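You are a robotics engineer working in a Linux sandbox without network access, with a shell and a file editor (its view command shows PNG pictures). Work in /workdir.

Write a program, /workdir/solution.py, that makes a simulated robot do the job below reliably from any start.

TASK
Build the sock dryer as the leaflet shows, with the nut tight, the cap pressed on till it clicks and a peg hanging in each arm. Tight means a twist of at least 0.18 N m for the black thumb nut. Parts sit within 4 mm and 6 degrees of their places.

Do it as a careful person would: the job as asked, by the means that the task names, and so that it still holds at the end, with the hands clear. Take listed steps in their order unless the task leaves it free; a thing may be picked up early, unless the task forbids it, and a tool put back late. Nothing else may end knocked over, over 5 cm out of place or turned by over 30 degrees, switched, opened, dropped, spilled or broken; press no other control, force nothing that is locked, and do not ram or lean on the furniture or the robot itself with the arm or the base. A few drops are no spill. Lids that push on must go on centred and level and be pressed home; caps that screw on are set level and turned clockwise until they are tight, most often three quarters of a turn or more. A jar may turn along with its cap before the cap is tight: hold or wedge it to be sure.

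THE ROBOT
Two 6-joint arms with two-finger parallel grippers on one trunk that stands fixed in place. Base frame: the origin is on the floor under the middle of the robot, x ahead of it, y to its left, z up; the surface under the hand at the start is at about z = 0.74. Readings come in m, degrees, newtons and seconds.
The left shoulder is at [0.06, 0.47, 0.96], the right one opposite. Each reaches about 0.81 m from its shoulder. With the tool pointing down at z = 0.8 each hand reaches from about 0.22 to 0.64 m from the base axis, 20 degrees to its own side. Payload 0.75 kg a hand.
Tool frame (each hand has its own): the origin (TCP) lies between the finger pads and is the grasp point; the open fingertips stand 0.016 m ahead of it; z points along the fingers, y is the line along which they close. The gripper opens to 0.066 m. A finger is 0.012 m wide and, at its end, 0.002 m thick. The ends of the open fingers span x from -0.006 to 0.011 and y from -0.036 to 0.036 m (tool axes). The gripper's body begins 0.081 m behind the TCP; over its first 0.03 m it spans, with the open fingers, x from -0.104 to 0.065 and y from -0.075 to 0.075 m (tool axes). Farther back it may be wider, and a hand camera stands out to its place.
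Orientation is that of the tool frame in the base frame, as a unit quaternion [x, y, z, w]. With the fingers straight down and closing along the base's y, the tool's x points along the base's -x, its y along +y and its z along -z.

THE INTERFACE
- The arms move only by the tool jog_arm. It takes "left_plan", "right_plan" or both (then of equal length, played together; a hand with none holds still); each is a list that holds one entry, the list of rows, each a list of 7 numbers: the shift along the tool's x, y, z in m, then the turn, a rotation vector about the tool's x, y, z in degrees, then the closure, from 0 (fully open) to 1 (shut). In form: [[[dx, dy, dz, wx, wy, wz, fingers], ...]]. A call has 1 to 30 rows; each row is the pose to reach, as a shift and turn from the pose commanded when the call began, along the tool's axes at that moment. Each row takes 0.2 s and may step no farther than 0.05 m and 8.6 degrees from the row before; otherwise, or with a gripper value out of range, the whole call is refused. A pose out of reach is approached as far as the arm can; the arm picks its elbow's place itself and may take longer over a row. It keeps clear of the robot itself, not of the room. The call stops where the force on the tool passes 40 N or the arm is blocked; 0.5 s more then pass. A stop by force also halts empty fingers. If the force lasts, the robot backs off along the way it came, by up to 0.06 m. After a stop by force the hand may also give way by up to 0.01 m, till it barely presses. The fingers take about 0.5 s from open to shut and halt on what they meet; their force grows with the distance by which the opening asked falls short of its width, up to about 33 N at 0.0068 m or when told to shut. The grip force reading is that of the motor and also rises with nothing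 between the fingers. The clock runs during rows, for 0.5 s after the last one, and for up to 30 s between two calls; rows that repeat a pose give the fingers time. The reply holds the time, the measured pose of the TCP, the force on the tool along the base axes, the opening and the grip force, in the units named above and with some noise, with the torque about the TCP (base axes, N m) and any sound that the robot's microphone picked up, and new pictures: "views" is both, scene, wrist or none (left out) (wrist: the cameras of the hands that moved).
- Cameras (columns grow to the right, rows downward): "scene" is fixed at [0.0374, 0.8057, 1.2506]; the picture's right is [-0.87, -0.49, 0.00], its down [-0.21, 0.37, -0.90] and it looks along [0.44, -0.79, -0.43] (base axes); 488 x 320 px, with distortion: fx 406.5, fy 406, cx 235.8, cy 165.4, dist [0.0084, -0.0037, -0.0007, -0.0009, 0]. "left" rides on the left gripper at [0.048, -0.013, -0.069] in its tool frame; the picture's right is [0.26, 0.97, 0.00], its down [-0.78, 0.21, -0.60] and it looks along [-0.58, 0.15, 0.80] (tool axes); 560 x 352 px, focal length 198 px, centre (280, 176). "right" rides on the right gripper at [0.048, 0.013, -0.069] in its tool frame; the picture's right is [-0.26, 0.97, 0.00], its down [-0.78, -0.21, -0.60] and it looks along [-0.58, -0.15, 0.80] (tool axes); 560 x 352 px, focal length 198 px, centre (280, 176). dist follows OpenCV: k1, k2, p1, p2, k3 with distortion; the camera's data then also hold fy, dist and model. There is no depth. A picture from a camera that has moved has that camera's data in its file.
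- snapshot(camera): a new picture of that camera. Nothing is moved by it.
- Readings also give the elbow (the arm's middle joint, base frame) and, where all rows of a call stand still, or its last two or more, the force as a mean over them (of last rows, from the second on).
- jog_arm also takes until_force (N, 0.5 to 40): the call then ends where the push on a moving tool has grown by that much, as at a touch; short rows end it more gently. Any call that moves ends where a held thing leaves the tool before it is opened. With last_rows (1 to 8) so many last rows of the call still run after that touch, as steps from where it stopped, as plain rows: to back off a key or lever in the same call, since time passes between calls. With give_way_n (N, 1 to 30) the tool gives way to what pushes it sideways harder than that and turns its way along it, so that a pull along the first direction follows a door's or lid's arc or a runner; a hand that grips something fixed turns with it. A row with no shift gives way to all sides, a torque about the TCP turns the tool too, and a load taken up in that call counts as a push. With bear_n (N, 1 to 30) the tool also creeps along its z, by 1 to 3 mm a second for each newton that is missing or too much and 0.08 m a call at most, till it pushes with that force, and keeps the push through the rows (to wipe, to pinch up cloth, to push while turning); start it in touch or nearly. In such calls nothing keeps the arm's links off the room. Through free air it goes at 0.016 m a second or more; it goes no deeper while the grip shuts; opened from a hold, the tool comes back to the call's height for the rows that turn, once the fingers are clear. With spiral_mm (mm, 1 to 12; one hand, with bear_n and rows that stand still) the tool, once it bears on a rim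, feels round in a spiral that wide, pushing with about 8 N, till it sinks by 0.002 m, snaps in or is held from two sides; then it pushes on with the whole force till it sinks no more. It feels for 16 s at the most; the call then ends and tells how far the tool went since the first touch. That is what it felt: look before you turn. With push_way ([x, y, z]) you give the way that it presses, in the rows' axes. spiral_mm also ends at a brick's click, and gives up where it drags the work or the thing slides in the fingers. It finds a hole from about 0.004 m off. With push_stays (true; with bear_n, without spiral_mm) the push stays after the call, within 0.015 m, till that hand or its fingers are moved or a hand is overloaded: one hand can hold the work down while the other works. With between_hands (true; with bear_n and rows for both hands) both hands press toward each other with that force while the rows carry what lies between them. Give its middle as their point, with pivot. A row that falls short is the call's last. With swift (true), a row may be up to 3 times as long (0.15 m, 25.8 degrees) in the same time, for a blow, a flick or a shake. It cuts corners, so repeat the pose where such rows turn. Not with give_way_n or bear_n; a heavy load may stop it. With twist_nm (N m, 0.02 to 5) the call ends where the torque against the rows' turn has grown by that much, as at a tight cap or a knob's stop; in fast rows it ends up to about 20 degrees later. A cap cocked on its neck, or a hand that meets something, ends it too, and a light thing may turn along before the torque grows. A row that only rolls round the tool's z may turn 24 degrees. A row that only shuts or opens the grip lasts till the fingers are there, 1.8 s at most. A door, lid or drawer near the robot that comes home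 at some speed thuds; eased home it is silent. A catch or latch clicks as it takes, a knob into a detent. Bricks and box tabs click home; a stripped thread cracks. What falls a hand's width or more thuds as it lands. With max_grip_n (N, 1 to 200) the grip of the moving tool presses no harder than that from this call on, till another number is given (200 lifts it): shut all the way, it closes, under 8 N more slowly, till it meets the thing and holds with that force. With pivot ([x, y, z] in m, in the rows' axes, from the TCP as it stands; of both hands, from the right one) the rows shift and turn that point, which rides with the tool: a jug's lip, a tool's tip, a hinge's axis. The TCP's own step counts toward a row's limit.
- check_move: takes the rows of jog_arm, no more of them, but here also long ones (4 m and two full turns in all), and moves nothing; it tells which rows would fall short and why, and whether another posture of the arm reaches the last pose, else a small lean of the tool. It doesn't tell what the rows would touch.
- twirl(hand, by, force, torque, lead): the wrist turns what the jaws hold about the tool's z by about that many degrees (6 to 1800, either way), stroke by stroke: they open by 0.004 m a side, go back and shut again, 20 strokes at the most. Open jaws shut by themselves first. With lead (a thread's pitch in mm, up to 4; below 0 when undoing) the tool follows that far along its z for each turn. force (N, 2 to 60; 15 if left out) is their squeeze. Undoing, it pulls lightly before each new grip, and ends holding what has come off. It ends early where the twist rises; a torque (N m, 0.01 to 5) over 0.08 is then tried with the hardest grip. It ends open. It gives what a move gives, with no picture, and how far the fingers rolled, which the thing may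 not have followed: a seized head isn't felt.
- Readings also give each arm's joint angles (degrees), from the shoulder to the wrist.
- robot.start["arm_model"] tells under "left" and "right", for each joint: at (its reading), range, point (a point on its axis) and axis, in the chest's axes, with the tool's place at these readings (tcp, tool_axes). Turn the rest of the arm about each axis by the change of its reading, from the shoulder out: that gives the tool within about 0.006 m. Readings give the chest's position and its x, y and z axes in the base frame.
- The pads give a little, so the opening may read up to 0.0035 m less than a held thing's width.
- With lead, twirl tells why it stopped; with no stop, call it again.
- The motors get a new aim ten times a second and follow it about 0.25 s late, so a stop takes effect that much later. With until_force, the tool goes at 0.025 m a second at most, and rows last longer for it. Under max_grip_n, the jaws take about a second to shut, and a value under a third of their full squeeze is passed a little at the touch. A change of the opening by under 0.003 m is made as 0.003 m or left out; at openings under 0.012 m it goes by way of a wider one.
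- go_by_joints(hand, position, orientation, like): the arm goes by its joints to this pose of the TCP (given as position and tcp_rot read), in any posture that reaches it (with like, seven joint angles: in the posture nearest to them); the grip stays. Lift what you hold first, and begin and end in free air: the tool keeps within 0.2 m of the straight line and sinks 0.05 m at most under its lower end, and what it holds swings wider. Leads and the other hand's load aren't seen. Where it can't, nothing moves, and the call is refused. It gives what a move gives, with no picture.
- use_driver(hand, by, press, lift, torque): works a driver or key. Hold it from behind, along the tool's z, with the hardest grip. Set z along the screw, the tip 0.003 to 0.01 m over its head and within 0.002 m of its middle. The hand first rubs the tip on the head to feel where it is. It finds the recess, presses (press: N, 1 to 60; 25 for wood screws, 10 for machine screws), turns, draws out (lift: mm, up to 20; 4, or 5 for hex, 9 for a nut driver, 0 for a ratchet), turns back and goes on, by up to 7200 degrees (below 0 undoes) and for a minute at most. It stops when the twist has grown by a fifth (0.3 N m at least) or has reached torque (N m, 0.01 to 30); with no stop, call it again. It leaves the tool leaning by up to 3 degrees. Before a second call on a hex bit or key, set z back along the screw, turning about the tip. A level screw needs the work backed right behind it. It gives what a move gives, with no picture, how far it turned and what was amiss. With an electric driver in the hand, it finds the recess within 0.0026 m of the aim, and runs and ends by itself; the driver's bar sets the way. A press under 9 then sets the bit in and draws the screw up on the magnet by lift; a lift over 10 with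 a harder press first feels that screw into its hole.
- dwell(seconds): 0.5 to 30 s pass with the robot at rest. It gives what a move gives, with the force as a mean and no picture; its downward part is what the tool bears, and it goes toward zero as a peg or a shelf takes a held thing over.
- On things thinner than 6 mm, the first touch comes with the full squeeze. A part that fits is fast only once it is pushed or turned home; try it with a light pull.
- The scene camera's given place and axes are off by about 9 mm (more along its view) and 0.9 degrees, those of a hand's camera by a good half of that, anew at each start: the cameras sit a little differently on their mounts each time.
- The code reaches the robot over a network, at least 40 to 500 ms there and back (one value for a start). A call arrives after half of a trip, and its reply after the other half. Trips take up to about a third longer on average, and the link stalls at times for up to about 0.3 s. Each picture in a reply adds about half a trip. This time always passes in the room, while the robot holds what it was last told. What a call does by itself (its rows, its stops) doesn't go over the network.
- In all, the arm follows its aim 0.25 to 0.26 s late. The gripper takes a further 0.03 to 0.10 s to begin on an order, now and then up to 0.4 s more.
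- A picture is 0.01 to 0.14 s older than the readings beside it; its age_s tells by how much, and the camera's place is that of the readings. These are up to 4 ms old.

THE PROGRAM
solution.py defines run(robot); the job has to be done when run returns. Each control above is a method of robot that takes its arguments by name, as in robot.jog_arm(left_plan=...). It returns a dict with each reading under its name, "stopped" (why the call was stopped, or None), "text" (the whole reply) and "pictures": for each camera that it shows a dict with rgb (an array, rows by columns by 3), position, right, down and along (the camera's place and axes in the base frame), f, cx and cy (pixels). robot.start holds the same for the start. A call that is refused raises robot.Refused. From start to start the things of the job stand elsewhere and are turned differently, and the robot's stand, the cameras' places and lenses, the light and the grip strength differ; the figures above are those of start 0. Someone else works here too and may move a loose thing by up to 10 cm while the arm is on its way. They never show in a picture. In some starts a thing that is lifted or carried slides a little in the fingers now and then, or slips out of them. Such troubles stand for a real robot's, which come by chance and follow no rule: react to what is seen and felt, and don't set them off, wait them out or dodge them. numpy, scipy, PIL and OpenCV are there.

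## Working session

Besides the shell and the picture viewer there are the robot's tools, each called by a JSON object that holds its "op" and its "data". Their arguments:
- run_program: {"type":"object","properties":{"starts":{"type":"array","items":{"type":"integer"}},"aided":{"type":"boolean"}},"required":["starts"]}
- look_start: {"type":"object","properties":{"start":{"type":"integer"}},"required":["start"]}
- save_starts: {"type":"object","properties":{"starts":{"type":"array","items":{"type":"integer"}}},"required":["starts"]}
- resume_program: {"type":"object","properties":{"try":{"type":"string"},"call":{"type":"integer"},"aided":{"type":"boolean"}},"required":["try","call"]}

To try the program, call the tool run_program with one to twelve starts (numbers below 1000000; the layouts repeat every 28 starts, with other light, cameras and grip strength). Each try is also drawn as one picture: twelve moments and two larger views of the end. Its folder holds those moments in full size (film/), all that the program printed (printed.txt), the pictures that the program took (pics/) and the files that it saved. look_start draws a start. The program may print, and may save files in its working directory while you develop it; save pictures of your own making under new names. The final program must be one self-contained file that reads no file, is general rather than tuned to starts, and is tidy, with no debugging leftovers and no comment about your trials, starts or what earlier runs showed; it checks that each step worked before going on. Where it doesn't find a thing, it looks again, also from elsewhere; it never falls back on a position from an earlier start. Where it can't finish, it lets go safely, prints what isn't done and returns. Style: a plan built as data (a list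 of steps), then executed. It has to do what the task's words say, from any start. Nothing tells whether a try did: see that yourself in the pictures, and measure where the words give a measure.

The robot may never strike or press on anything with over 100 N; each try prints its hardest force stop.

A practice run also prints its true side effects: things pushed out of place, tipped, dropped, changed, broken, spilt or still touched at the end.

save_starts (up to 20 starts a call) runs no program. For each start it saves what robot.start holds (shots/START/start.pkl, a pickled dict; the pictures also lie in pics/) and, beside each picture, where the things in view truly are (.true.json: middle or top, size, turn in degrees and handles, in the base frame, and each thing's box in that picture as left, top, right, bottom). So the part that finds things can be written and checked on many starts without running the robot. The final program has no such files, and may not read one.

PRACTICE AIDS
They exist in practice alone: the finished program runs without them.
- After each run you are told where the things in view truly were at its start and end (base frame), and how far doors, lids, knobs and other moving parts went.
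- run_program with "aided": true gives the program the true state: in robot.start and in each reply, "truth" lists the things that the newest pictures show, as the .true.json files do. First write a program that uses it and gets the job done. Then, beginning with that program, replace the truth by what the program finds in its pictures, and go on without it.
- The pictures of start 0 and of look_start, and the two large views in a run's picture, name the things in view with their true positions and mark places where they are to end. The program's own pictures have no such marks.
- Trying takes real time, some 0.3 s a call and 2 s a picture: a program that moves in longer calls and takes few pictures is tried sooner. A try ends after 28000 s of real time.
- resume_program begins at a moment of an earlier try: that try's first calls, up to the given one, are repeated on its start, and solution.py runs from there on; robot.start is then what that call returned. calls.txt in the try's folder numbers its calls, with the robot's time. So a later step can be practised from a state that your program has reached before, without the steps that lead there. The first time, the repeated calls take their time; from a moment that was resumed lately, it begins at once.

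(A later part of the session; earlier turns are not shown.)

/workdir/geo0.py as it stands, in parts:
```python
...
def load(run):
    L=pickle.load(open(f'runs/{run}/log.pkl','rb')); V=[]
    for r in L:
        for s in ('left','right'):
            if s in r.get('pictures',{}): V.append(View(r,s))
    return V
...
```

View /workdir/v/a.png

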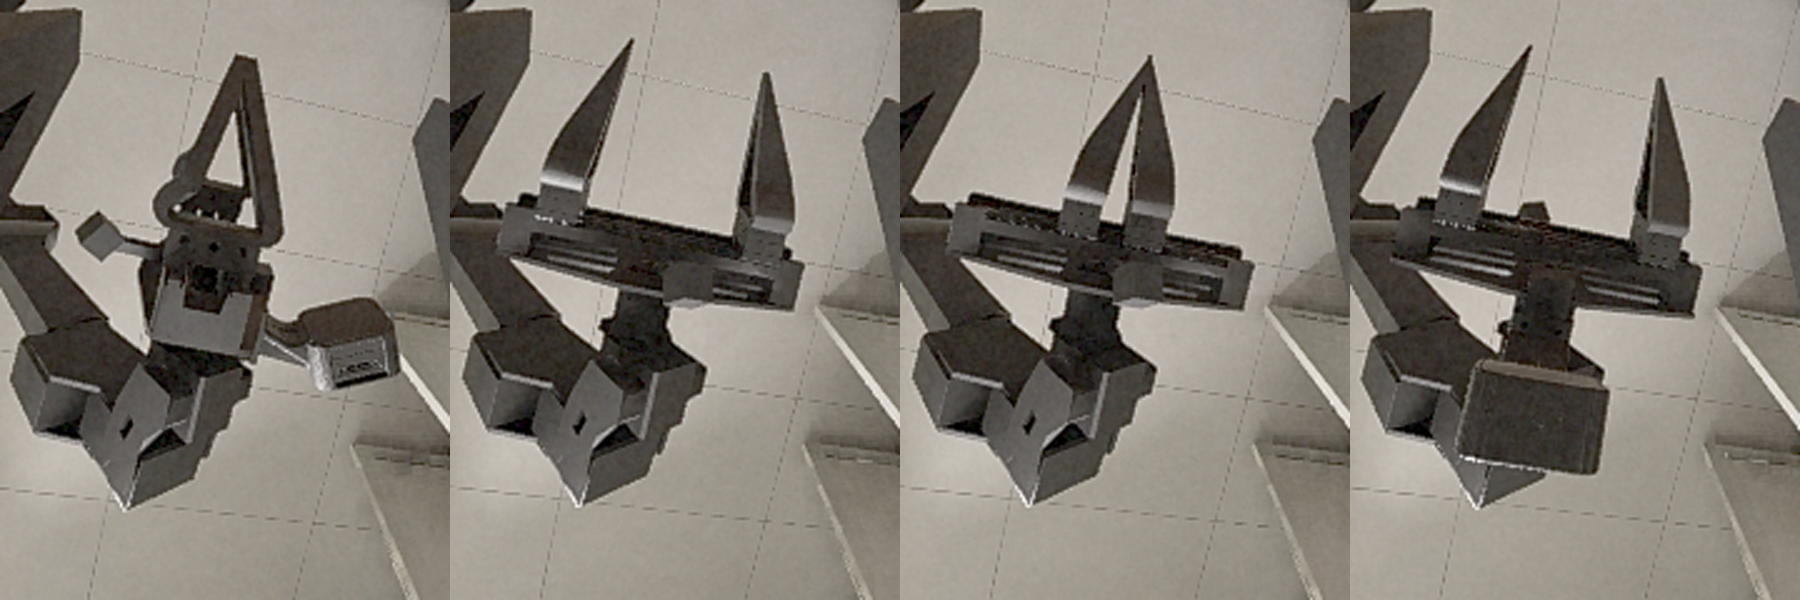

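```bash
cd /workdir; cat runs/007_start0/printed.txt | cut -c1-130 | sed -n 26,60p; python3 - <<'E'
import pickle
L=pickle.load(open('/workdir/runs/007_start0/log.pkl','rb'))
print(L[1]['text']); print(L[30]['text']); print(L[0]['arm_model']['right']['range'])
E
```

```text
right t 61.1 p [ 0.3985 -0.2499  0.899 ] qerr [0.09 0.12 0.07 0.   0.21 0.09] F [0.8, 0.9, 0.8] w 0.0659 None {}
right t 62.1 p [ 0.3974 -0.248   0.8975] qerr [-0.11  0.62  0.67 -0.1   0.21 -0.41] F [-0.6, -1.1, -0.4] w 0.0659 None {}
right t 63.1 p [ 0.3973 -0.2425  0.8988] qerr [-0.01  1.02  0.77 -0.2   0.21 -0.01] F [-0.9, 0.4, -0.6] w 0.0659 None {}
right t 64.1 p [ 0.3983 -0.2376  0.9005] qerr [-0.11  1.32  0.87  0.    0.11 -0.11] F [-0.2, 0.4, -1.4] w 0.0659 None {}
right t 65.1 p [ 0.3996 -0.2317  0.9041] qerr [-0.01  1.52  0.87 -0.3   0.11 -0.21] F [0.4, 0.2, -1.1] w 0.0659 None {}
right t 66.1 p [ 0.4023 -0.2118  0.9214] qerr [ 0.09  1.72  0.77 -0.3   0.31  0.09] F [0.2, -0.1, -1.6] w 0.0659 None {}
right t 67.1 p [ 0.4038 -0.2129  0.9221] qerr [ 0.19  1.22  0.27  0.   -0.19  0.49] F [1.4, 0.6, -0.1] w 0.0659 None {}
right t 68.1 p [ 0.4036 -0.219   0.9198] qerr [ 0.09  0.82  0.27  0.1  -0.09 -0.01] F [0.0, 0.7, -0.8] w 0.0659 None {}
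right t 69.1 p [ 0.403  -0.2236  0.9181] qerr [ 0.19  0.42  0.17  0.1  -0.19  0.29] F [1.0, 1.3, 0.9] w 0.0659 None {}
right t 70.1 p [ 0.4021 -0.23    0.9152] qerr [ 0.09  0.02  0.27  0.1  -0.09 -0.01] F [-0.2, 0.8, 1.4] w 0.0659 None {}
right t 71.2 p [ 0.402  -0.2346  0.9109] qerr [ 0.19  0.12  0.07  0.1  -0.19  0.39] F [0.1, -0.3, 0.8] w 0.0659 None {}
right t 72.2 p [ 0.3995 -0.2499  0.8978] qerr [-0.01  0.22  0.07  0.1  -0.09  0.09] F [0.0, 0.0, 0.6] w 0.0659 None {}
right t 73.2 p [ 0.3923 -0.2776  0.8765] qerr [-0.11  0.12  0.17  0.4  -0.29 -0.11] F [0.3, 0.5, 1.7] w 0.0659 None {}
right t 74.2 p [ 0.3913 -0.2677  0.878 ] qerr [-0.01  1.12  0.67 -0.1   0.21 -0.01] F [-0.6, 0.3, -0.4] w 0.0659 None {}
right t 75.2 p [ 0.3957 -0.2541  0.8858] qerr [-0.01  1.72  0.57 -0.3   0.21 -0.11] F [0.5, 0.6, -1.1] w 0.0659 None {}
right t 76.8 p [ 0.3789 -0.2206  1.0033] qerr [ 0.1   1.7   0.91  0.   -0.31 -0.3 ] F [0.6, 0.4, -1.3] w 0.0659 None {}
right t 79.2 p [ 0.5164 -0.0531  1.0085] qerr [ 0.09  0.29  0.86 -0.29  0.75  0.55] F [-2.6, -1.3, -0.6] w 0.0659 None {}
right t 80.2 p [ 0.516  -0.0471  1.0124] qerr [-0.01  0.79  0.86 -0.29  0.45  0.25] F [-1.6, -1.6, -0.5] w 0.0659 None {}
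right t 81.2 p [ 0.5151 -0.0421  1.0166] qerr [-0.11  1.19  0.96  0.11  0.05 -0.35] F [-1.0, -1.6, -0.5] w 0.0659 None {}
right t 82.2 p [ 0.5135 -0.0377  1.0208] qerr [-0.11  1.59  0.86 -0.29  0.35  0.05] F [1.3, -0.1, -1.4] w 0.0659 None {}
right t 83.2 p [ 0.5094 -0.0305  1.0245] qerr [ 0.09  1.99  0.96 -0.19  0.25  0.05] F [-0.1, 1.1, -0.9] w 0.0659 None {}
right t 84.2 p [ 0.5005 -0.015   1.0533] qerr [-0.01  1.99  1.06  0.11  0.45 -0.45] F [0.5, 1.1, -1.9] w 0.0659 None {}
right t 85.2 p [ 0.5025 -0.0177  1.0533] qerr [ 0.19  1.49  0.56 -0.29  0.45  0.15] F [1.7, 1.9, 0.6] w 0.0659 None {}
right t 86.2 p [ 0.5063 -0.0225  1.0514] qerr [-0.01  1.09  0.46  0.51 -0.05 -0.45] F [1.3, 1.7, -0.4] w 0.0659 None {}
right t 87.2 p [ 0.5079 -0.0269  1.0491] qerr [ 0.09  0.69  0.06  0.31  0.35 -0.35] F [-0.1, 0.7, 0.1] w 0.0659 None {}
right t 88.2 p [ 0.5102 -0.0324  1.0421] qerr [0.09 0.49 0.16 0.01 0.45 0.25] F [-1.4, -2.3, 0.4] w 0.0659 None {}
right t 89.3 p [ 0.5132 -0.0363  1.0364] qerr [ 0.19  0.49 -0.24  0.01  0.45  0.25] F [0.0, 0.3, 1.2] w 0.0659 None {}
right t 90.3 p [ 0.5203 -0.0495  1.0156] qerr [-0.11  0.39 -0.04  0.61  0.15 -0.45] F [0.4, 0.2, 1.1] w 0.0659 None {}
right t 91.5 p [ 0.5281 -0.0767  0.974 ] qerr [0.09 0.39 0.06 0.11 0.15 0.05] F [0.7, 0.1, 0.5] w 0.0659 None {}
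right t 92.5 p [ 0.5224 -0.0655  0.9769] qerr [-0.01  1.39  0.86  0.21  0.35 -0.35] F [-1.2, -0.1, -1.1] w 0.0659 None {}
right t 93.5 p [ 0.5189 -0.0522  0.9897] qerr [-0.11  2.09  0.76  0.11  0.45 -0.45] F [0.2, 1.1, -1.3] w 0.0659 None {}
right t 95.9 p [ 0.3819 -0.2187  1.0075] qerr [-0.1   1.7   0.11  0.1  -0.41 -0.6 ] F [3.6, 2.8, 0.1] w 0.0659 None {}
skip [ 0.4409 -0.1197  0.8771] [  43.   21.  121. -178.   20.  178.]
skip [ 0.485 -0.08   0.84 ] [  43.   34.  107. -178.   18.  178.]
right t 98.1 p [ 0.3811 -0.2198  1.008 ] qerr [-0.1   1.6   0.21  0.   -0.01  0.  ] F [2.5, 2.0, -0.6] w 0.0 None {}
time_s: 1.4
left_position: [0.4487, 0.3, 0.9979]
left_tcp_rot: [0.001, 0.986, 0.002, 0.168]
left_contact_force: [0.2, 1.0, 2.2]
left_torque: [0.03, 0.06, 0.02]
left_width: 0.0659
left_grip_force: 0.0
left_joint angles: [28.0, 2.7, 0.0, 100.9, -10.7, 59.8, 31.9]
left_elbow: [0.1251, 0.4361, 1.2569]
right_position: [0.3385, -0.0963, 0.9714]
right_tcp_rot: [-0.003, 1.0, -0.006, -0.006]
right_contact_force: [-1.2, -1.5, -0.6]
right_torque: [0.04, -0.05, -0.01]
right_width: 0.0659
right_grip_force: 0.1
right_joint angles: [53.3, 23.1, 0.0, 74.8, 0.1, 83.1, 52.9]
right_elbow: [0.1631, -0.3321, 1.213]
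chest position: [-0.0001, -0.0, 0.9599]
chest axes: [[1.0, 0.0, 0.0], [0.0, 1.0, 0.0], [0.0, 0.0, 1.0]]
time_s: 65.1
left_position: [0.398, 0.3005, 0.9943]
left_tcp_rot: [0.002, 1.0, 0.003, -0.006]
left_contact_force: [-0.8, -0.2, -0.9]
left_torque: [-0.04, -0.05, 0.02]
left_width: 0.0659
left_grip_force: 0.0
left_joint angles: [26.7, 5.2, 0.0, 96.1, 0.0, 79.4, 26.5]
left_elbow: [0.137, 0.4311, 1.2529]
right_position: [0.3996, -0.2317, 0.9041]
right_tcp_rot: [-0.255, 0.967, 0.017, 0.016]
right_contact_force: [0.4, 0.2, -1.1]
right_torque: [-0.08, 0.03, 0.01]
right_width: 0.0659
right_grip_force: 0.1
right_joint angles: [34.5, 15.2, 0.0, 100.5, 1.3, 62.0, 4.3]
right_elbow: [0.172, -0.3929, 1.234]
right joints allow a turn about the tool's z of: [170.0, -180.0]
chest position: [-0.0001, -0.0, 0.9599]
chest axes: [[1.0, 0.0, 0.0], [0.0, 1.0, 0.0], [0.0, 0.0, 1.0]]
[[-175.0, 175.0], [-104.0, 70.0], [0.0, 0.0], [2.0, 178.0], [-175.0, 175.0], [-105.0, 126.0], [-175.0, 175.0]]
```

```bash
mkdir -p /workdir/old /workdir/src; cd /workdir; mv ex?.py lib0.py t?.py old/ ; cat > src/a_math.py <<'E'
import cv2
import numpy as np
from scipy.spatial.transform import Rotation

DEG = np.pi / 180
EYE = np.eye(4)


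# ---------------------------------------------------------------- poses (4 x 4, or stacks of them)

def turn(axis, angle):
    """Rotation about x, y or z (0, 1, 2)."""
    angle = np.asarray(angle, float)
    T = np.tile(EYE, angle.shape + (1, 1))
    i, j = (axis + 1) % 3, (axis + 2) % 3
    T[..., i, i] = T[..., j, j] = np.cos(angle)
    T[..., j, i] = np.sin(angle)
    T[..., i, j] = -T[..., j, i]
    return T


def at(x=0.0, y=0.0, z=0.0):
    """Translation."""
    p = np.stack(np.broadcast_arrays(x, y, z), -1)
    T = np.tile(EYE, p.shape[:-1] + (1, 1))
    T[..., :3, 3] = p
    return T


def pose(six):
    """Pose from a shift and a rotation vector."""
    six = np.asarray(six, float)
    T = at(six[..., 0], six[..., 1], six[..., 2])
    T[..., :3, :3] = Rotation.from_rotvec(six[..., 3:].reshape(-1, 3)).as_matrix().reshape(six.shape[:-1] + (3, 3))
    return T


def six(T):
    """Shift and rotation vector of a pose."""
    w = Rotation.from_matrix(T[..., :3, :3].reshape(-1, 3, 3)).as_rotvec()
    return np.concatenate([T[..., :3, 3], w.reshape(T.shape[:-2] + (3,))], -1)


def inv(T):
    return np.linalg.inv(T)


def carry(T, points):
    """Points (n x 3) taken along by a pose."""
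    return points @ np.swapaxes(T[..., :3, :3], -1, -2) + T[..., None, :3, 3]


def norm(v):
    return np.linalg.norm(v, axis=-1)


def apart(A, B):
    """Distance and angle between two poses."""
    d = six(inv(A) @ B)
    return norm(d[..., :3]), norm(d[..., 3:])


def wrap(angle, period=2 * np.pi):
    return (angle + period / 2) % period - period / 2


def grid(*axes):
    """All combinations of the given values, one array for each."""
    return [a.ravel() for a in np.meshgrid(*axes, indexing='ij')]


# ---------------------------------------------------------------- kinematics

UPPER_ARM, ELBOW_OFFSET, FOREARM, WRIST = 0.3, 0.05955, 0.3, 0.1998
LOW = np.array([-175, -104, 2, -175, -105, -175]) * DEG
HIGH = np.array([175, 70, 178, 175, 122, 175]) * DEG
FLANGE = at(WRIST) @ turn(1, 90 * DEG)
DOWN = turn(1, 180 * DEG)


def links(q, shoulder):
    """Frames of upper arm, forearm and tool."""
    upper = shoulder @ turn(2, q[..., 0]) @ turn(1, q[..., 1])
    fore = upper @ at(ELBOW_OFFSET, 0, UPPER_ARM) @ turn(1, q[..., 2] - 90 * DEG)
    tool = fore @ at(FOREARM) @ turn(0, q[..., 3]) @ turn(1, q[..., 4]) @ turn(0, q[..., 5]) @ FLANGE
    return upper, fore, tool


def joints_for(tool, shoulder):
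    """Both postures of the wrist that reach a pose (nan where it is out of reach)."""
    W = inv(shoulder) @ tool @ inv(FLANGE)
    x, y, z = np.moveaxis(W[..., :3, 3], -1, 0)
    r, upper = np.hypot(x, y), np.hypot(UPPER_ARM, ELBOW_OFFSET)
    d = np.hypot(r, z)
    cosine = (upper ** 2 + d ** 2 - FOREARM ** 2) / (2 * upper * d)
    lean = np.arctan2(r, z) - np.arccos(np.where(abs(cosine) < 1, cosine, np.nan))
    pitch = np.arctan2(upper * np.cos(lean) - z, r - upper * np.sin(lean))
    waist, lift = np.arctan2(y, x), lean - np.arctan2(ELBOW_OFFSET, UPPER_ARM)
    M = turn(1, -pitch) @ turn(2, -waist) @ W
    bend = np.arccos(np.clip(M[..., 0, 0], -1, 1))
    return np.stack([np.stack([waist, lift, pitch + 90 * DEG - lift, np.arctan2(s * M[..., 1, 0], -s * M[..., 2, 0]),
                               s * bend, np.arctan2(s * M[..., 0, 1], s * M[..., 0, 2])], -1) for s in (1, -1)])
E
cat > ex_lib.py <<'E'
import pickle,time
np.set_printoptions(precision=4,suppress=True,linewidth=200)
LOG=[]
SG={'left':np.array([-1,1,1,-1,1,-1]),'right':np.ones(6)}
SHO={'left':at(.06,.47,.96),'right':at(.06,-.47,.96)}
def q_read(r,side):
    q0=np.array(r[side+'_joint angles'])[[0,1,3,4,5,6]]*DEG*SG[side]
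    T=links(q0+np.r_[np.zeros((1,6)),np.eye(6)*1e-5],SHO[side])[2]; J=(T[1:,:3,3]-T[0,:3,3]).T/1e-5
    e=np.array(r[side+'_position'])-T[0,:3,3]
    return q0+J.T@np.linalg.solve(J@J.T+np.eye(3)*(1e-4/(.03*DEG))**2,e)
class H:
    def __init__(s,robot,side): s.robot=robot; s.side=side; s.g=0.; s.take(robot.start); s.cq=s.q.copy()
    def take(s,r): s.r=r; s.q=q_read(r,s.side)
    def log(s,r,tag=''): s.take(r); LOG.append(dict(r,side=s.side,cq=s.cq.copy(),q=s.q.copy(),tag=tag)); return r
    def fk(s,q): return links(np.asarray(q),SHO[s.side])[2]
    def jump(s,q,tag='jump'):
        T=s.fk(q); like=np.insert(q*SG[s.side]/DEG,2,0)
        r=s.robot.go_by_joints(hand=s.side,position=T[:3,3].tolist(),orientation=Rotation.from_matrix(T[:3,:3]).as_quat().tolist(),like=like.tolist())
        s.cq=np.array(q); return s.log(r,tag)
    def rows(s,qs,tag='',**kw):
        d=six(inv(s.fk(s.cq))@s.fk(qs)); d[:,3:]/=DEG
        r=s.robot.jog_arm(**{s.side+'_plan':[np.c_[d,np.full(len(d),s.g)].tolist()]},**kw); s.cq=np.array(qs[-1]); return s.log(r,tag)
    def ik(s,T,b=0): return joints_for(T,SHO[s.side])[b]
    def say(s,t=''): print(t,s.side,'t',s.r['time_s'],'qerr',((s.q-s.cq)/DEG).round(2),s.r['stopped'],[k for k in s.r if 'reach' in k])
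def save(): pickle.dump(LOG,open('log.pkl','wb'))
E
cat > ex6.py <<'E'
def run(robot):
    R=H(robot,'right'); L=H(robot,'left'); t0=time.time()
    for h,T in ((R,at(.40,-.25,1.0)@turn(2,.5)@DOWN),(L,at(.50,.10,1.03)@turn(2,-.8)@turn(1,-.7)@DOWN)):
        q0=h.ik(T); h.jump(q0); h.say(); print(q0/DEG)
        a=np.r_[np.arange(0,2.6,.1),np.arange(2.6,-1,-.1)]
        for x in a: h.rows([q0+x*DEG*np.array([.3,1,1,1,1,1])],'ramp')
        rng=np.random.default_rng(0)
        for k in range(8):
            q=q0+rng.uniform(-2,2,6)*DEG
            h.rows([q],'plain'); h.rows([q],'plain2')
            amp=np.array([.3,1.6,1.,.8,.8,.8])*DEG
            h.rows([q+amp*u for u in np.repeat([1,-.85,.7,-.55,.4,-.25,0],2)],'dither')
            h.log(robot.dwell(seconds=5),'dwell')
        print('real',time.time()-t0)
    for q in ([0,0,90,0,-40,0],[0,0,90,0,60,0],[0,0,90,90,60,170],[0,0,90,-90,60,-170],[-30,0,90,170,30,0],[-30,0,90,0,-30,0]):
        try: L.jump(np.array(q)*DEG); L.say(str(q))
        except robot.Refused as e: print('refused',q,e)
    q=L.cq.copy()
    L.rows([q+np.array([0,0,0,0,a,0])*DEG for a in range(7,71,7)]); L.say('through')
    L.rows([L.cq+np.array([1,0,0,2,-a/2,3])*DEG*np.array([a/7,1,1,a/7,2,a/7]) for a in range(7,71,7)]); L.say('through2')
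    r=robot.snapshot(camera='left'); print(r.keys(), r['time_s'])
    save()
E
cat src/a_math.py ex_lib.py ex6.py > solution.py
```

```text
(no output)
```

{"op": "run_program", "data": {"starts": [1,2]}}

```text
start 1: the program crashed; ended at 326 s after 199 calls; force stops 0; side effects: none; picture: runs/009_start1/film.png
truly, at the start (base frame, m): peg dish middle [0.341, 0.311, 0.77], turned -112.0 degrees; mast sleeve middle [0.429, 0.174, 0.77], turned 94.0 degrees; mast sleeve middle [0.333, 0.166, 0.77], turned -164.0 degrees; dryer hub middle [0.404, -0.242, 0.761], turned 124.0 degrees; dryer arm middle [0.52, 0.356, 0.752], turned 97.0 degrees; hanging peg middle [0.561, -0.255, 0.789], turned -90.0 degrees; dryer arm middle [0.534, 0.279, 0.768], turned 0.0 degrees; hanging peg middle [0.561, -0.302, 0.789], turned -90.0 degrees; dryer arm middle [0.534, 0.233, 0.768], turned 0.0 degrees; hanging peg middle [0.561, -0.349, 0.789], turned -90.0 degrees; dryer arm middle [0.534, 0.187, 0.768], turned 0.0 degrees; hanging peg middle [0.561, -0.396, 0.789], turned -90.0 degrees; dryer arm middle [0.656, 0.09, 0.748], turned -82.0 degrees; hanging peg middle [0.561, -0.443, 0.789], turned -90.0 degrees; dryer arm middle [0.534, 0.095, 0.768], turned 0.0 degrees; hanging peg middle [0.561, -0.49, 0.789], turned -90.0 degrees
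truly, at the end (base frame, m): peg dish middle [0.341, 0.311, 0.77], turned -112.0 degrees; mast sleeve middle [0.429, 0.174, 0.77], turned 94.0 degrees; mast sleeve middle [0.333, 0.166, 0.77], turned -164.0 degrees; dryer hub middle [0.404, -0.242, 0.761], turned 124.0 degrees; dryer arm middle [0.52, 0.356, 0.752], turned 97.0 degrees; hanging peg middle [0.561, -0.255, 0.789], turned -90.0 degrees; dryer arm middle [0.534, 0.279, 0.768], turned 0.0 degrees; hanging peg middle [0.561, -0.302, 0.789], turned -90.0 degrees; dryer arm middle [0.534, 0.233, 0.768], turned 0.0 degrees; hanging peg middle [0.561, -0.349, 0.789], turned -90.0 degrees; dryer arm middle [0.534, 0.187, 0.768], turned 0.0 degrees; hanging peg middle [0.561, -0.396, 0.789], turned -90.0 degrees; dryer arm middle [0.656, 0.09, 0.748], turned -82.0 degrees; hanging peg middle [0.561, -0.443, 0.789], turned -90.0 degrees; dryer arm middle [0.534, 0.095, 0.768], turned 0.0 degrees; hanging peg middle [0.561, -0.49, 0.789], turned -90.0 degrees
 right t 1.6 qerr [ 0.13  1.62 -0.03 -0.08  0.23  0.24] None []
[32.9052  9.5585 89.29   -0.     81.1515  4.2574]
real 47.05856800079346
 left t 149.6 qerr [-0.22  0.41  0.8   0.45  0.49 -0.73] None []
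[-38.4003  18.1857  80.1735  -7.1587  41.9948  11.0337]
real 97.39425802230835
[0, 0, 90, 0, -40, 0] left t 297.9 qerr [-0.16  1.4   0.11 -0.31  0.8   0.5 ] None []
[0, 0, 90, 0, 60, 0] left t 300.8 qerr [-0.01  1.37  0.36 -0.1  -0.52  0.1 ] None []
[0, 0, 90, 90, 60, 170] left t 303.9 qerr [-0.04  1.29  0.41 -0.6  -0.1  -0.2 ] None []
[0, 0, 90, -90, 60, -170] left t 309.5 qerr [-0.24  0.12  1.02  0.41 -0.39  0.6 ] None []
[-30, 0, 90, 170, 30, 0] left t 315.5 qerr [-0.19  1.49  0.22 -0.2  -0.1  -0.2 ] None []
[-30, 0, 90, 0, -30, 0] left t 319.7 qerr [-0.22  0.57  0.05 -0.4   0.49  0.7 ] None []
through left t 322.4 qerr [-0.09  0.58  0.69  0.   -0.7   0.1 ] None []
through2 left t 325.1 qerr [ 0.15  0.59  0.6   0.79  0.8  -0.8 ] None []
Traceback (most recent call last):
  File "solution.py", line 148, in run
    r=robot.snapshot(camera='left'); print(r.keys(), r['time_s'])
                                                     ~^^^^^^^^^^
KeyError: 'time_s'

start 2: the program crashed; ended at 307 s after 199 calls; force stops 0; side effects: none; picture: runs/009_start2/film.png
truly, at the start (base frame, m): peg dish middle [0.303, 0.344, 0.77], turned -128.0 degrees; mast sleeve middle [0.424, 0.193, 0.77], turned 121.0 degrees; mast sleeve middle [0.657, 0.164, 0.752], turned -98.0 degrees; dryer hub middle [0.506, -0.338, 0.761], turned 176.0 degrees; dryer arm middle [0.525, 0.365, 0.752], turned 82.0 degrees; hanging peg middle [0.561, -0.255, 0.789], turned -90.0 degrees; dryer arm middle [0.534, 0.279, 0.768], turned 0.0 degrees; hanging peg middle [0.561, -0.302, 0.789], turned -90.0 degrees; dryer arm middle [0.534, 0.233, 0.768], turned 0.0 degrees; hanging peg middle [0.561, -0.349, 0.789], turned -90.0 degrees; dryer arm middle [0.436, 0.328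, 0.754], turned 96.0 degrees; hanging peg middle [0.561, -0.396, 0.789], turned -90.0 degrees; dryer arm middle [0.534, 0.141, 0.768], turned 0.0 degrees; hanging peg middle [0.561, -0.443, 0.789], turned -90.0 degrees; dryer arm middle [0.534, 0.095, 0.768], turned 0.0 degrees; hanging peg middle [0.561, -0.49, 0.789], turned -90.0 degrees
truly, at the end (base frame, m): peg dish middle [0.303, 0.344, 0.77], turned -128.0 degrees; mast sleeve middle [0.424, 0.193, 0.77], turned 121.0 degrees; mast sleeve middle [0.657, 0.164, 0.752], turned -98.0 degrees; dryer hub middle [0.506, -0.338, 0.761], turned 176.0 degrees; dryer arm middle [0.525, 0.365, 0.752], turned 82.0 degrees; hanging peg middle [0.561, -0.255, 0.789], turned -90.0 degrees; dryer arm middle [0.534, 0.279, 0.768], turned 0.0 degrees; hanging peg middle [0.561, -0.302, 0.789], turned -90.0 degrees; dryer arm middle [0.534, 0.233, 0.768], turned 0.0 degrees; hanging peg middle [0.561, -0.349, 0.789], turned -90.0 degrees; dryer arm middle [0.436, 0.328, 0.754], turned 96.0 degrees; hanging peg middle [0.561, -0.396, 0.789], turned -90.0 degrees; dryer arm middle [0.534, 0.141, 0.768], turned 0.0 degrees; hanging peg middle [0.561, -0.443, 0.789], turned -90.0 degrees; dryer arm middle [0.534, 0.095, 0.768], turned 0.0 degrees; hanging peg middle [0.561, -0.49, 0.789], turned -90.0 degrees
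 right t 2.0 qerr [-0.19  0.26  0.87  0.11 -0.19 -0.36] None []
[32.9052  9.5585 89.29   -0.     81.1515  4.2574]
real 43.024821043014526
 left t 140.2 qerr [-0.29  0.33  0.92  0.46  0.4  -0.33] None []
[-38.4003  18.1857  80.1735  -7.1587  41.9948  11.0337]
real 90.98691725730896
[0, 0, 90, 0, -40, 0] left t 280.2 qerr [-0.05  1.46  0.   -0.11  0.89 -0.1 ] None []
[0, 0, 90, 0, 60, 0] left t 283.0 qerr [-0.03  1.39  0.33  0.29 -0.28  0.1 ] None []
[0, 0, 90, 90, 60, 170] left t 285.9 qerr [-0.03  1.28  0.41 -0.8   0.01 -0.3 ] None []
[0, 0, 90, -90, 60, -170] left t 291.3 qerr [ 0.02  0.14  0.3   0.5  -0.02  0.7 ] None []
[-30, 0, 90, 170, 30, 0] left t 297.2 qerr [ 0.06  0.23  0.94 -0.09  0.09  0.1 ] None []
[-30, 0, 90, 0, -30, 0] left t 301.3 qerr [-0.16  0.23  0.02  0.29  0.61  0.  ] None []
through left t 303.9 qerr [-0.11  0.27  0.48 -0.   -0.01 -0.1 ] None []
through2 left t 306.7 qerr [-0.03  0.22  0.63  0.01  0.3   0.1 ] None []
Traceback (most recent call last):
  File "solution.py", line 148, in run
    r=robot.snapshot(camera='left'); print(r.keys(), r['time_s'])
                                                     ~^^^^^^^^^^
KeyError: 'time_s'
```

```bash
ls /workdir/runs
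```

```text
002_start1
004_start0
005_start0
006_start0
007_start0
008_start0
009_start1
009_start2
```

```bash
cd /workdir; sed -i "s/print(r.keys(), r\['time_s'\])/print(r.keys(), r['text'] if 'text' in r else '')/" ex6.py; sed -i "s/h.jump(q0); h.say(); print(q0\/DEG)/h.jump(q0)/; s/L.say(str(q))/pass/" ex6.py; cat src/a_math.py ex_lib.py ex6.py > solution.py
```

```text
(no output)
```

{"op": "run_program", "data": {"starts": [1,2,3,4]}}

```text
start 1: the program ran to its end; ended at 326 s after 199 calls; force stops 0; side effects: none; picture: runs/010_start1/film.png
truly, at the start (base frame, m): peg dish middle [0.341, 0.311, 0.77], turned -112.0 degrees; mast sleeve middle [0.429, 0.174, 0.77], turned 94.0 degrees; mast sleeve middle [0.333, 0.166, 0.77], turned -164.0 degrees; dryer hub middle [0.404, -0.242, 0.761], turned 124.0 degrees; dryer arm middle [0.52, 0.356, 0.752], turned 97.0 degrees; hanging peg middle [0.561, -0.255, 0.789], turned -90.0 degrees; dryer arm middle [0.534, 0.279, 0.768], turned 0.0 degrees; hanging peg middle [0.561, -0.302, 0.789], turned -90.0 degrees; dryer arm middle [0.534, 0.233, 0.768], turned 0.0 degrees; hanging peg middle [0.561, -0.349, 0.789], turned -90.0 degrees; dryer arm middle [0.534, 0.187, 0.768], turned 0.0 degrees; hanging peg middle [0.561, -0.396, 0.789], turned -90.0 degrees; dryer arm middle [0.656, 0.09, 0.748], turned -82.0 degrees; hanging peg middle [0.561, -0.443, 0.789], turned -90.0 degrees; dryer arm middle [0.534, 0.095, 0.768], turned 0.0 degrees; hanging peg middle [0.561, -0.49, 0.789], turned -90.0 degrees
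truly, at the end (base frame, m): peg dish middle [0.341, 0.311, 0.77], turned -112.0 degrees; mast sleeve middle [0.429, 0.174, 0.77], turned 94.0 degrees; mast sleeve middle [0.333, 0.166, 0.77], turned -164.0 degrees; dryer hub middle [0.404, -0.242, 0.761], turned 124.0 degrees; dryer arm middle [0.52, 0.356, 0.752], turned 97.0 degrees; hanging peg middle [0.561, -0.255, 0.789], turned -90.0 degrees; dryer arm middle [0.534, 0.279, 0.768], turned 0.0 degrees; hanging peg middle [0.561, -0.302, 0.789], turned -90.0 degrees; dryer arm middle [0.534, 0.233, 0.768], turned 0.0 degrees; hanging peg middle [0.561, -0.349, 0.789], turned -90.0 degrees; dryer arm middle [0.534, 0.187, 0.768], turned 0.0 degrees; hanging peg middle [0.561, -0.396, 0.789], turned -90.0 degrees; dryer arm middle [0.656, 0.09, 0.748], turned -82.0 degrees; hanging peg middle [0.561, -0.443, 0.789], turned -90.0 degrees; dryer arm middle [0.534, 0.095, 0.768], turned 0.0 degrees; hanging peg middle [0.561, -0.49, 0.789], turned -90.0 degrees
real 48.83943843841553
real 103.98907542228699
through left t 323.1 qerr [-0.04  0.3   0.71 -0.11 -0.19  0.  ] None []
through2 left t 325.8 qerr [ 0.08  0.39  0.62  0.6   0.7  -0.8 ] None []
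dict_keys(['stopped', 'text', 'taken', 'pictures']) taken

start 2: the program ran to its end; ended at 306 s after 199 calls; force stops 0; side effects: none; picture: runs/010_start2/film.png
truly, at the start (base frame, m): peg dish middle [0.303, 0.344, 0.77], turned -128.0 degrees; mast sleeve middle [0.424, 0.193, 0.77], turned 121.0 degrees; mast sleeve middle [0.657, 0.164, 0.752], turned -98.0 degrees; dryer hub middle [0.506, -0.338, 0.761], turned 176.0 degrees; dryer arm middle [0.525, 0.365, 0.752], turned 82.0 degrees; hanging peg middle [0.561, -0.255, 0.789], turned -90.0 degrees; dryer arm middle [0.534, 0.279, 0.768], turned 0.0 degrees; hanging peg middle [0.561, -0.302, 0.789], turned -90.0 degrees; dryer arm middle [0.534, 0.233, 0.768], turned 0.0 degrees; hanging peg middle [0.561, -0.349, 0.789], turned -90.0 degrees; dryer arm middle [0.436, 0.328, 0.754], turned 96.0 degrees; hanging peg middle [0.561, -0.396, 0.789], turned -90.0 degrees; dryer arm middle [0.534, 0.141, 0.768], turned 0.0 degrees; hanging peg middle [0.561, -0.443, 0.789], turned -90.0 degrees; dryer arm middle [0.534, 0.095, 0.768], turned 0.0 degrees; hanging peg middle [0.561, -0.49, 0.789], turned -90.0 degrees
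truly, at the end (base frame, m): peg dish middle [0.303, 0.344, 0.77], turned -128.0 degrees; mast sleeve middle [0.424, 0.193, 0.77], turned 121.0 degrees; mast sleeve middle [0.657, 0.164, 0.752], turned -98.0 degrees; dryer hub middle [0.506, -0.338, 0.761], turned 176.0 degrees; dryer arm middle [0.525, 0.365, 0.752], turned 82.0 degrees; hanging peg middle [0.561, -0.255, 0.789], turned -90.0 degrees; dryer arm middle [0.534, 0.279, 0.768], turned 0.0 degrees; hanging peg middle [0.561, -0.302, 0.789], turned -90.0 degrees; dryer arm middle [0.534, 0.233, 0.768], turned 0.0 degrees; hanging peg middle [0.561, -0.349, 0.789], turned -90.0 degrees; dryer arm middle [0.436, 0.328, 0.754], turned 96.0 degrees; hanging peg middle [0.561, -0.396, 0.789], turned -90.0 degrees; dryer arm middle [0.534, 0.141, 0.768], turned 0.0 degrees; hanging peg middle [0.561, -0.443, 0.789], turned -90.0 degrees; dryer arm middle [0.534, 0.095, 0.768], turned 0.0 degrees; hanging peg middle [0.561, -0.49, 0.789], turned -90.0 degrees
real 45.69341850280762
real 97.42276692390442
through left t 303.4 qerr [-0.08  0.22  0.47  0.01  0.18 -0.1 ] None []
through2 left t 305.9 qerr [-0.13  0.15  0.61 -0.39  0.51  0.2 ] None []
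dict_keys(['stopped', 'text', 'taken', 'pictures']) taken

start 3: the program ran to its end; ended at 337 s after 199 calls; force stops 0; side effects: none; picture: runs/010_start3/film.png
truly, at the start (base frame, m): peg dish middle [0.441, 0.383, 0.77], turned 44.0 degrees; mast sleeve middle [0.496, 0.261, 0.77], turned 65.0 degrees; mast sleeve middle [0.71, 0.349, 0.752], turned -100.0 degrees; dryer hub middle [0.5, -0.218, 0.761], turned 47.0 degrees; dryer arm middle [0.574, 0.427, 0.752], turned -151.0 degrees; hanging peg middle [0.611, -0.205, 0.789], turned -90.0 degrees; dryer arm middle [0.584, 0.329, 0.768], turned 0.0 degrees; hanging peg middle [0.611, -0.252, 0.789], turned -90.0 degrees; dryer arm middle [0.584, 0.283, 0.768], turned 0.0 degrees; hanging peg middle [0.611, -0.299, 0.789], turned -90.0 degrees; dryer arm middle [0.374, 0.219, 0.757], turned -61.0 degrees; hanging peg middle [0.611, -0.346, 0.789], turned -90.0 degrees; dryer arm middle [0.584, 0.191, 0.768], turned 0.0 degrees; hanging peg middle [0.611, -0.393, 0.789], turned -90.0 degrees; dryer arm middle [0.584, 0.145, 0.768], turned 0.0 degrees; hanging peg middle [0.611, -0.44, 0.789], turned -90.0 degrees
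truly, at the end (base frame, m): peg dish middle [0.441, 0.383, 0.77], turned 44.0 degrees; mast sleeve middle [0.496, 0.261, 0.77], turned 65.0 degrees; mast sleeve middle [0.71, 0.349, 0.752], turned -100.0 degrees; dryer hub middle [0.5, -0.218, 0.761], turned 47.0 degrees; dryer arm middle [0.574, 0.427, 0.752], turned -151.0 degrees; hanging peg middle [0.611, -0.205, 0.789], turned -90.0 degrees; dryer arm middle [0.584, 0.329, 0.768], turned 0.0 degrees; hanging peg middle [0.611, -0.252, 0.789], turned -90.0 degrees; dryer arm middle [0.584, 0.283, 0.768], turned 0.0 degrees; hanging peg middle [0.611, -0.299, 0.789], turned -90.0 degrees; dryer arm middle [0.374, 0.219, 0.757], turned -61.0 degrees; hanging peg middle [0.611, -0.346, 0.789], turned -90.0 degrees; dryer arm middle [0.584, 0.191, 0.768], turned 0.0 degrees; hanging peg middle [0.611, -0.393, 0.789], turned -90.0 degrees; dryer arm middle [0.584, 0.145, 0.768], turned 0.0 degrees; hanging peg middle [0.611, -0.44, 0.789], turned -90.0 degrees
real 49.81615471839905
real 105.83542323112488
through left t 333.9 qerr [ 0.03  0.55  0.38  0.31 -0.2  -0.2 ] None []
through2 left t 336.9 qerr [-0.29  0.59  0.3  -0.6   0.6   0.5 ] None []
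dict_keys(['stopped', 'text', 'taken', 'pictures']) taken

start 4: the program ran to its end; ended at 361 s after 199 calls; force stops 0; side effects: none; picture: runs/010_start4/film.png
truly, at the start (base frame, m): peg dish middle [0.338, 0.26, 0.77], turned -111.0 degrees; mast sleeve middle [0.433, 0.247, 0.77], turned -167.0 degrees; mast sleeve middle [0.675, 0.093, 0.761], turned -171.0 degrees; dryer hub middle [0.396, -0.25, 0.761], turned 31.0 degrees; dryer arm middle [0.49, 0.363, 0.754], turned -30.0 degrees; hanging peg middle [0.561, -0.255, 0.789], turned -90.0 degrees; dryer arm middle [0.534, 0.279, 0.768], turned 0.0 degrees; hanging peg middle [0.561, -0.302, 0.789], turned -90.0 degrees; dryer arm middle [0.534, 0.233, 0.768], turned 0.0 degrees; hanging peg middle [0.561, -0.349, 0.789], turned -90.0 degrees; dryer arm middle [0.534, 0.187, 0.768], turned 0.0 degrees; hanging peg middle [0.561, -0.396, 0.789], turned -90.0 degrees; dryer arm middle [0.659, 0.194, 0.748], turned 109.0 degrees; hanging peg middle [0.561, -0.443, 0.789], turned -90.0 degrees; dryer arm middle [0.534, 0.095, 0.768], turned 0.0 degrees; hanging peg middle [0.561, -0.49, 0.789], turned -90.0 degrees
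truly, at the end (base frame, m): peg dish middle [0.338, 0.26, 0.77], turned -111.0 degrees; mast sleeve middle [0.433, 0.247, 0.77], turned -167.0 degrees; mast sleeve middle [0.675, 0.093, 0.761], turned -171.0 degrees; dryer hub middle [0.396, -0.25, 0.761], turned 31.0 degrees; hanging peg middle [0.561, -0.255, 0.789], turned -90.0 degrees; dryer arm middle [0.534, 0.279, 0.768], turned 0.0 degrees; hanging peg middle [0.561, -0.302, 0.789], turned -90.0 degrees; dryer arm middle [0.534, 0.233, 0.768], turned 0.0 degrees; hanging peg middle [0.561, -0.349, 0.789], turned -90.0 degrees; dryer arm middle [0.534, 0.187, 0.768], turned 0.0 degrees; hanging peg middle [0.561, -0.396, 0.789], turned -90.0 degrees; dryer arm middle [0.659, 0.194, 0.748], turned 109.0 degrees; hanging peg middle [0.561, -0.443, 0.789], turned -90.0 degrees; dryer arm middle [0.534, 0.095, 0.768], turned 0.0 degrees; hanging peg middle [0.561, -0.49, 0.789], turned -90.0 degrees; clamp disc middle [0.489, -0.36, 0.753], turned -177.0 degrees
real 55.188833236694336
real 113.81122660636902
through left t 357.5 qerr [ 0.08  0.38  0.57 -0.31 -0.51  0.4 ] None []
through2 left t 360.4 qerr [-0.24  0.45  0.52 -0.19  0.89 -0.  ] None []
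dict_keys(['stopped', 'text', 'taken', 'pictures']) taken
```

```bash
cd /workdir; python3 -c "import matplotlib; print(matplotlib.__version__)"; python3 - <<'E'
import pickle,numpy as np
np.set_printoptions(precision=2,suppress=True,linewidth=200)
L=pickle.load(open('runs/010_start1/log.pkl','rb'))
R=[r for r in L if r['tag']=='ramp' and r['side']=='right']
for r in R[::2]: print(np.degrees(r['cq']-R[0]['cq'])[1].round(1),np.degrees(r['q']-r['cq']),np.degrees(r['q']-R[0]['cq']))
E
```

```text
0.0 [ 0.14  1.44  0.3  -0.08 -0.06  0.14] [ 0.14  1.44  0.3  -0.08 -0.06  0.14]
0.2 [ 0.02  1.22  0.09  0.09  0.04 -0.26] [ 0.08  1.42  0.29  0.29  0.24 -0.06]
0.4 [-0.04  0.97  0.3  -0.11 -0.08  0.04] [0.08 1.37 0.7  0.29 0.32 0.44]
0.6 [-0.08  0.78  0.23  0.    0.14 -0.26] [0.1  1.38 0.83 0.6  0.74 0.34]
0.8 [-0.12  0.57  0.08 -0.19  0.02 -0.36] [0.12 1.37 0.88 0.61 0.82 0.44]
1.0 [-0.    0.38  0.02 -0.1   0.13 -0.06] [0.3  1.38 1.02 0.9  1.13 0.94]
1.2 [-0.    0.36  0.08 -0.22 -0.08 -0.16] [0.36 1.56 1.28 0.98 1.12 1.04]
1.4 [-0.01  0.34 -0.01 -0.09 -0.06  0.04] [0.41 1.74 1.39 1.31 1.34 1.44]
1.6 [ 0.09  0.31  0.1  -0.01 -0.04 -0.06] [0.57 1.91 1.7  1.59 1.56 1.54]
1.8 [ 0.03  0.46 -0.06 -0.22 -0.04  0.24] [0.57 2.26 1.74 1.58 1.76 2.04]
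2.0 [-0.04  0.45 -0.09 -0.02 -0.06 -0.06] [0.56 2.45 1.91 1.98 1.94 1.94]
2.2 [ 0.    0.46  0.   -0.22  0.03 -0.06] [0.66 2.66 2.2  1.98 2.23 2.14]
2.4 [-0.04  0.46  0.1  -0.11  0.03 -0.16] [0.68 2.86 2.5  2.29 2.43 2.24]
2.6 [-0.05  0.45 -0.11 -0.28  0.03  0.24] [0.73 3.05 2.49 2.32 2.63 2.84]
2.4 [ 0.06  0.77  0.12 -0.11  0.34  0.04] [0.78 3.17 2.52 2.29 2.74 2.44]
2.2 [-0.03  0.93  0.29  0.12  0.34  0.04] [0.63 3.13 2.49 2.32 2.54 2.24]
2.0 [-0.06  1.15  0.43  0.32  0.25  0.14] [0.54 3.15 2.43 2.32 2.25 2.14]
1.8 [-0.02  1.34  0.44  0.11  0.47  0.14] [0.52 3.14 2.24 1.91 2.27 1.94]
1.6 [ 0.02  1.52  0.49  0.3   0.05 -0.06] [0.5  3.12 2.09 1.9  1.65 1.54]
1.4 [0.09 1.67 0.58 0.11 0.11 0.24] [0.51 3.07 1.98 1.51 1.51 1.64]
1.2 [ 0.15  1.75  0.68  0.31  0.22 -0.06] [0.51 2.95 1.88 1.51 1.42 1.14]
1.0 [0.21 1.73 0.43 0.11 0.37 0.24] [0.51 2.73 1.43 1.11 1.37 1.24]
0.8 [0.08 1.72 0.5  0.31 0.16 0.14] [0.32 2.52 1.3  1.11 0.96 0.94]
0.6 [ 0.11  1.67  0.41  0.2   0.34 -0.16] [0.29 2.27 1.01 0.8  0.94 0.44]
0.4 [ 0.11  1.48  0.39  0.02  0.21 -0.06] [0.23 1.88 0.79 0.42 0.61 0.34]
0.2 [0.12 1.63 0.4  0.2  0.35 0.04] [0.18 1.83 0.6  0.4  0.55 0.24]
-0.0 [0.04 1.74 0.52 0.07 0.46 0.14] [0.04 1.74 0.52 0.07 0.46 0.14]
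-0.2 [0.11 1.61 0.67 0.28 0.04 0.24] [ 0.05  1.41  0.47  0.08 -0.16  0.04]
-0.4 [0.12 1.75 0.59 0.1  0.13 0.24] [ 0.    1.35  0.19 -0.3  -0.27 -0.16]
-0.6 [0.01 1.61 0.47 0.12 0.14 0.14] [-0.17  1.01 -0.13 -0.48 -0.46 -0.46]
-0.8 [ 0.1   1.69  0.64  0.08 -0.06  0.04] [-0.14  0.89 -0.16 -0.72 -0.86 -0.76]Traceback (most recent call last):
  File "<string>", line 1, in <module>
    import matplotlib; print(matplotlib.__version__)
    ^^^^^^^^^^^^^^^^^
ModuleNotFoundError: No module named 'matplotlib'
```

```bash
cd /workdir; python3 - <<'E'
import pickle,numpy as np
np.set_printoptions(precision=2,suppress=True,linewidth=200)
for s in (1,2,3,4):
  L=pickle.load(open(f'runs/010_start{s}/log.pkl','rb'))
  for side in ('right','left'):
    R=[r for r in L if r['tag']=='ramp' and r['side']==side]; E=np.degrees([r['q']-r['cq'] for r in R])
    up,dn=E[16:27],E[45:]
    print(s,side,'g',(up.mean(0)+dn.mean(0))/2,'d',(dn.mean(0)-up.mean(0))/2,'sd',dn.std(0))
    for t in ('dither','dwell'):
        E=np.degrees([r['q']-r['cq'] for r in L if r['tag']==t and r['side']==side]); print('     ',t,E.mean(0),E.std(0))
L=pickle.load(open(f'runs/010_start1/log.pkl','rb'))
for r in [r for r in L if r['tag'] in('plain','plain2','dither','dwell') and r['side']=='left'][:16]: print(r['tag'],np.degrees(r['q']-r['cq']),r['left_position'],r['left_tcp_rot'],r['time_s'])
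print([r['right_position'] for r in L if r['side']=='left'][:40:3])
E
```

```text
1 right g [ 0.04  1.04  0.24 -0.    0.09  0.01] d [0.05 0.61 0.26 0.14 0.11 0.06] sd [0.04 0.08 0.11 0.09 0.18 0.11]
      dither [-0.02  0.91  0.38  0.   -0.05 -0.11] [0.08 0.11 0.21 0.13 0.13 0.06]
      dwell [-0.02  0.88  0.4   0.   -0.06 -0.1 ] [0.07 0.1  0.16 0.12 0.15 0.08]
1 left g [-0.01  1.09  0.59  0.02  0.08  0.07] d [ 0.07  0.77  0.11  0.13  0.28 -0.02] sd [0.04 0.07 0.12 0.24 0.2  0.23]
      dither [ 0.02  0.9   0.84  0.04 -0.05  0.02] [0.16 0.16 0.24 0.2  0.16 0.35]
      dwell [0.02 0.88 0.76 0.02 0.02 0.02] [0.14 0.14 0.16 0.17 0.13 0.35]
2 right g [-0.    0.9   0.32 -0.07 -0.03  0.02] d [0.15 0.65 0.32 0.09 0.14 0.15] sd [0.06 0.12 0.12 0.09 0.14 0.15]
      dither [ 0.05  0.88  0.44 -0.04 -0.1  -0.09] [0.06 0.06 0.13 0.07 0.16 0.13]
      dwell [ 0.03  0.86  0.43 -0.02 -0.07 -0.09] [0.07 0.05 0.13 0.09 0.17 0.13]
2 left g [-0.01  1.13  0.52  0.06  0.11 -0.02] d [0.09 0.84 0.13 0.06 0.22 0.1 ] sd [0.06 0.07 0.08 0.23 0.12 0.26]
      dither [0.   1.09 0.64 0.12 0.09 0.07] [0.05 0.08 0.05 0.15 0.16 0.22]
      dwell [-0.01  1.05  0.62  0.12  0.09  0.07] [0.05 0.07 0.11 0.12 0.19 0.22]
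3 right g [-0.01  0.98  0.24 -0.05  0.05  0.09] d [0.14 0.63 0.34 0.05 0.14 0.09] sd [0.06 0.07 0.09 0.06 0.1  0.12]
      dither [ 0.03  0.84  0.43 -0.09 -0.04  0.01] [0.08 0.1  0.18 0.11 0.1  0.12]
      dwell [ 0.03  0.82  0.39 -0.06 -0.02  0.01] [0.08 0.09 0.13 0.11 0.1  0.12]
3 left g [-0.02  1.13  0.52  0.05  0.12  0.04] d [0.09 0.77 0.17 0.07 0.17 0.09] sd [0.03 0.09 0.12 0.19 0.19 0.22]
      dither [ 0.03  0.99  0.63 -0.02  0.01  0.11] [0.06 0.1  0.15 0.11 0.07 0.11]
      dwell [ 0.02  0.96  0.61 -0.    0.02  0.11] [0.04 0.09 0.17 0.12 0.09 0.11]
4 right g [ 0.09  0.99  0.4  -0.04  0.06  0.04] d [0.08 0.61 0.4  0.19 0.04 0.05] sd [0.04 0.08 0.06 0.09 0.13 0.14]
      dither [ 0.1   0.98  0.42 -0.1  -0.09  0.09] [0.14 0.13 0.24 0.08 0.1  0.18]
      dwell [ 0.1   0.94  0.4  -0.09 -0.04  0.08] [0.15 0.14 0.21 0.07 0.11 0.17]
4 left g [ 0.02  1.12  0.55 -0.04  0.11  0.05] d [0.1  0.83 0.18 0.08 0.24 0.12] sd [0.07 0.1  0.16 0.21 0.2  0.26]
      dither [ 0.04  1.01  0.6   0.11 -0.02  0.01] [0.14 0.12 0.25 0.23 0.15 0.24]
      dwell [ 0.03  0.96  0.65  0.1  -0.04  0.01] [0.13 0.11 0.21 0.24 0.16 0.24]
plain [-0.17  1.75  1.17  0.09 -0.55  0.22] [0.5008, 0.0984, 1.0257] [0.37, 0.865, -0.14, 0.309] 208.6
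plain2 [-0.16  1.72  1.15 -0.01 -0.55  0.32] [0.5008, 0.0983, 1.0262] [0.371, 0.865, -0.14, 0.308] 209.5
dither [ 0.13  0.94  0.87 -0.01 -0.04  0.32] [0.5014, 0.1012, 1.035] [0.369, 0.863, -0.141, 0.313] 213.0
dwell [ 0.12  0.91  0.84 -0.01 -0.05  0.32] [0.5014, 0.1011, 1.0355] [0.369, 0.863, -0.141, 0.314] 218.7
plain [ 0.24  0.09  0.73 -0.49 -0.07  0.76] [0.5015, 0.1105, 1.0104] [0.359, 0.878, -0.12, 0.293] 219.8
plain2 [ 0.24  0.12  1.03 -0.49 -0.18  0.66] [0.501, 0.111, 1.0082] [0.359, 0.878, -0.119, 0.291] 220.7
dither [ 0.12  0.7   1.27  0.13 -0.15  0.16] [0.5006, 0.1117, 1.0006] [0.359, 0.881, -0.115, 0.285] 224.2
dwell [0.09 0.72 0.98 0.02 0.15 0.26] [0.5004, 0.111, 1.0018] [0.359, 0.881, -0.115, 0.285] 229.9
plain [-0.15  1.32  1.04  0.55 -0.14 -0.1 ] [0.498, 0.1149, 1.0185] [0.356, 0.877, -0.13, 0.294] 230.8
plain2 [-0.15  1.29  1.11  0.45 -0.15  0.  ] [0.4976, 0.1148, 1.0183] [0.356, 0.877, -0.131, 0.294] 231.7
dither [-0.14  1.13  0.69  0.25 -0.04 -0.4 ] [0.4982, 0.1139, 1.0228] [0.352, 0.877, -0.134, 0.297] 235.2
dwell [-0.11  1.1   0.64  0.16 -0.03 -0.4 ] [0.4984, 0.1139, 1.0234] [0.352, 0.877, -0.135, 0.297] 240.9
plain [-0.02  0.29  1.2   0.06  0.12  0.18] [0.4925, 0.0908, 1.034] [0.373, 0.862, -0.145, 0.312] 241.9
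plain2 [-0.02  0.33  1.11  0.06  0.12  0.18] [0.4928, 0.0905, 1.0342] [0.373, 0.862, -0.145, 0.312] 242.8
dither [ 0.21  0.86  0.62 -0.14  0.11  0.48] [0.4959, 0.0904, 1.0326] [0.373, 0.862, -0.145, 0.312] 246.3
dwell [ 0.2   0.83  0.6  -0.14  0.11  0.48] [0.4958, 0.0903, 1.033] [0.372, 0.862, -0.144, 0.313] 252.0
[[0.3989, -0.2412, 0.9981], [0.3989, -0.2412, 0.9983], [0.3989, -0.2411, 0.9986], [0.3989, -0.2411, 0.9987], [0.3989, -0.241, 0.9989], [0.3989, -0.241, 0.999], [0.3989, -0.241, 0.9991], [0.3989, -0.241, 0.9991], [0.3989, -0.241, 0.9991], [0.3989, -0.241, 0.9992], [0.3989, -0.241, 0.9993], [0.3989, -0.241, 0.9994], [0.3989, -0.241, 0.9994], [0.3989, -0.241, 0.9995]]
```

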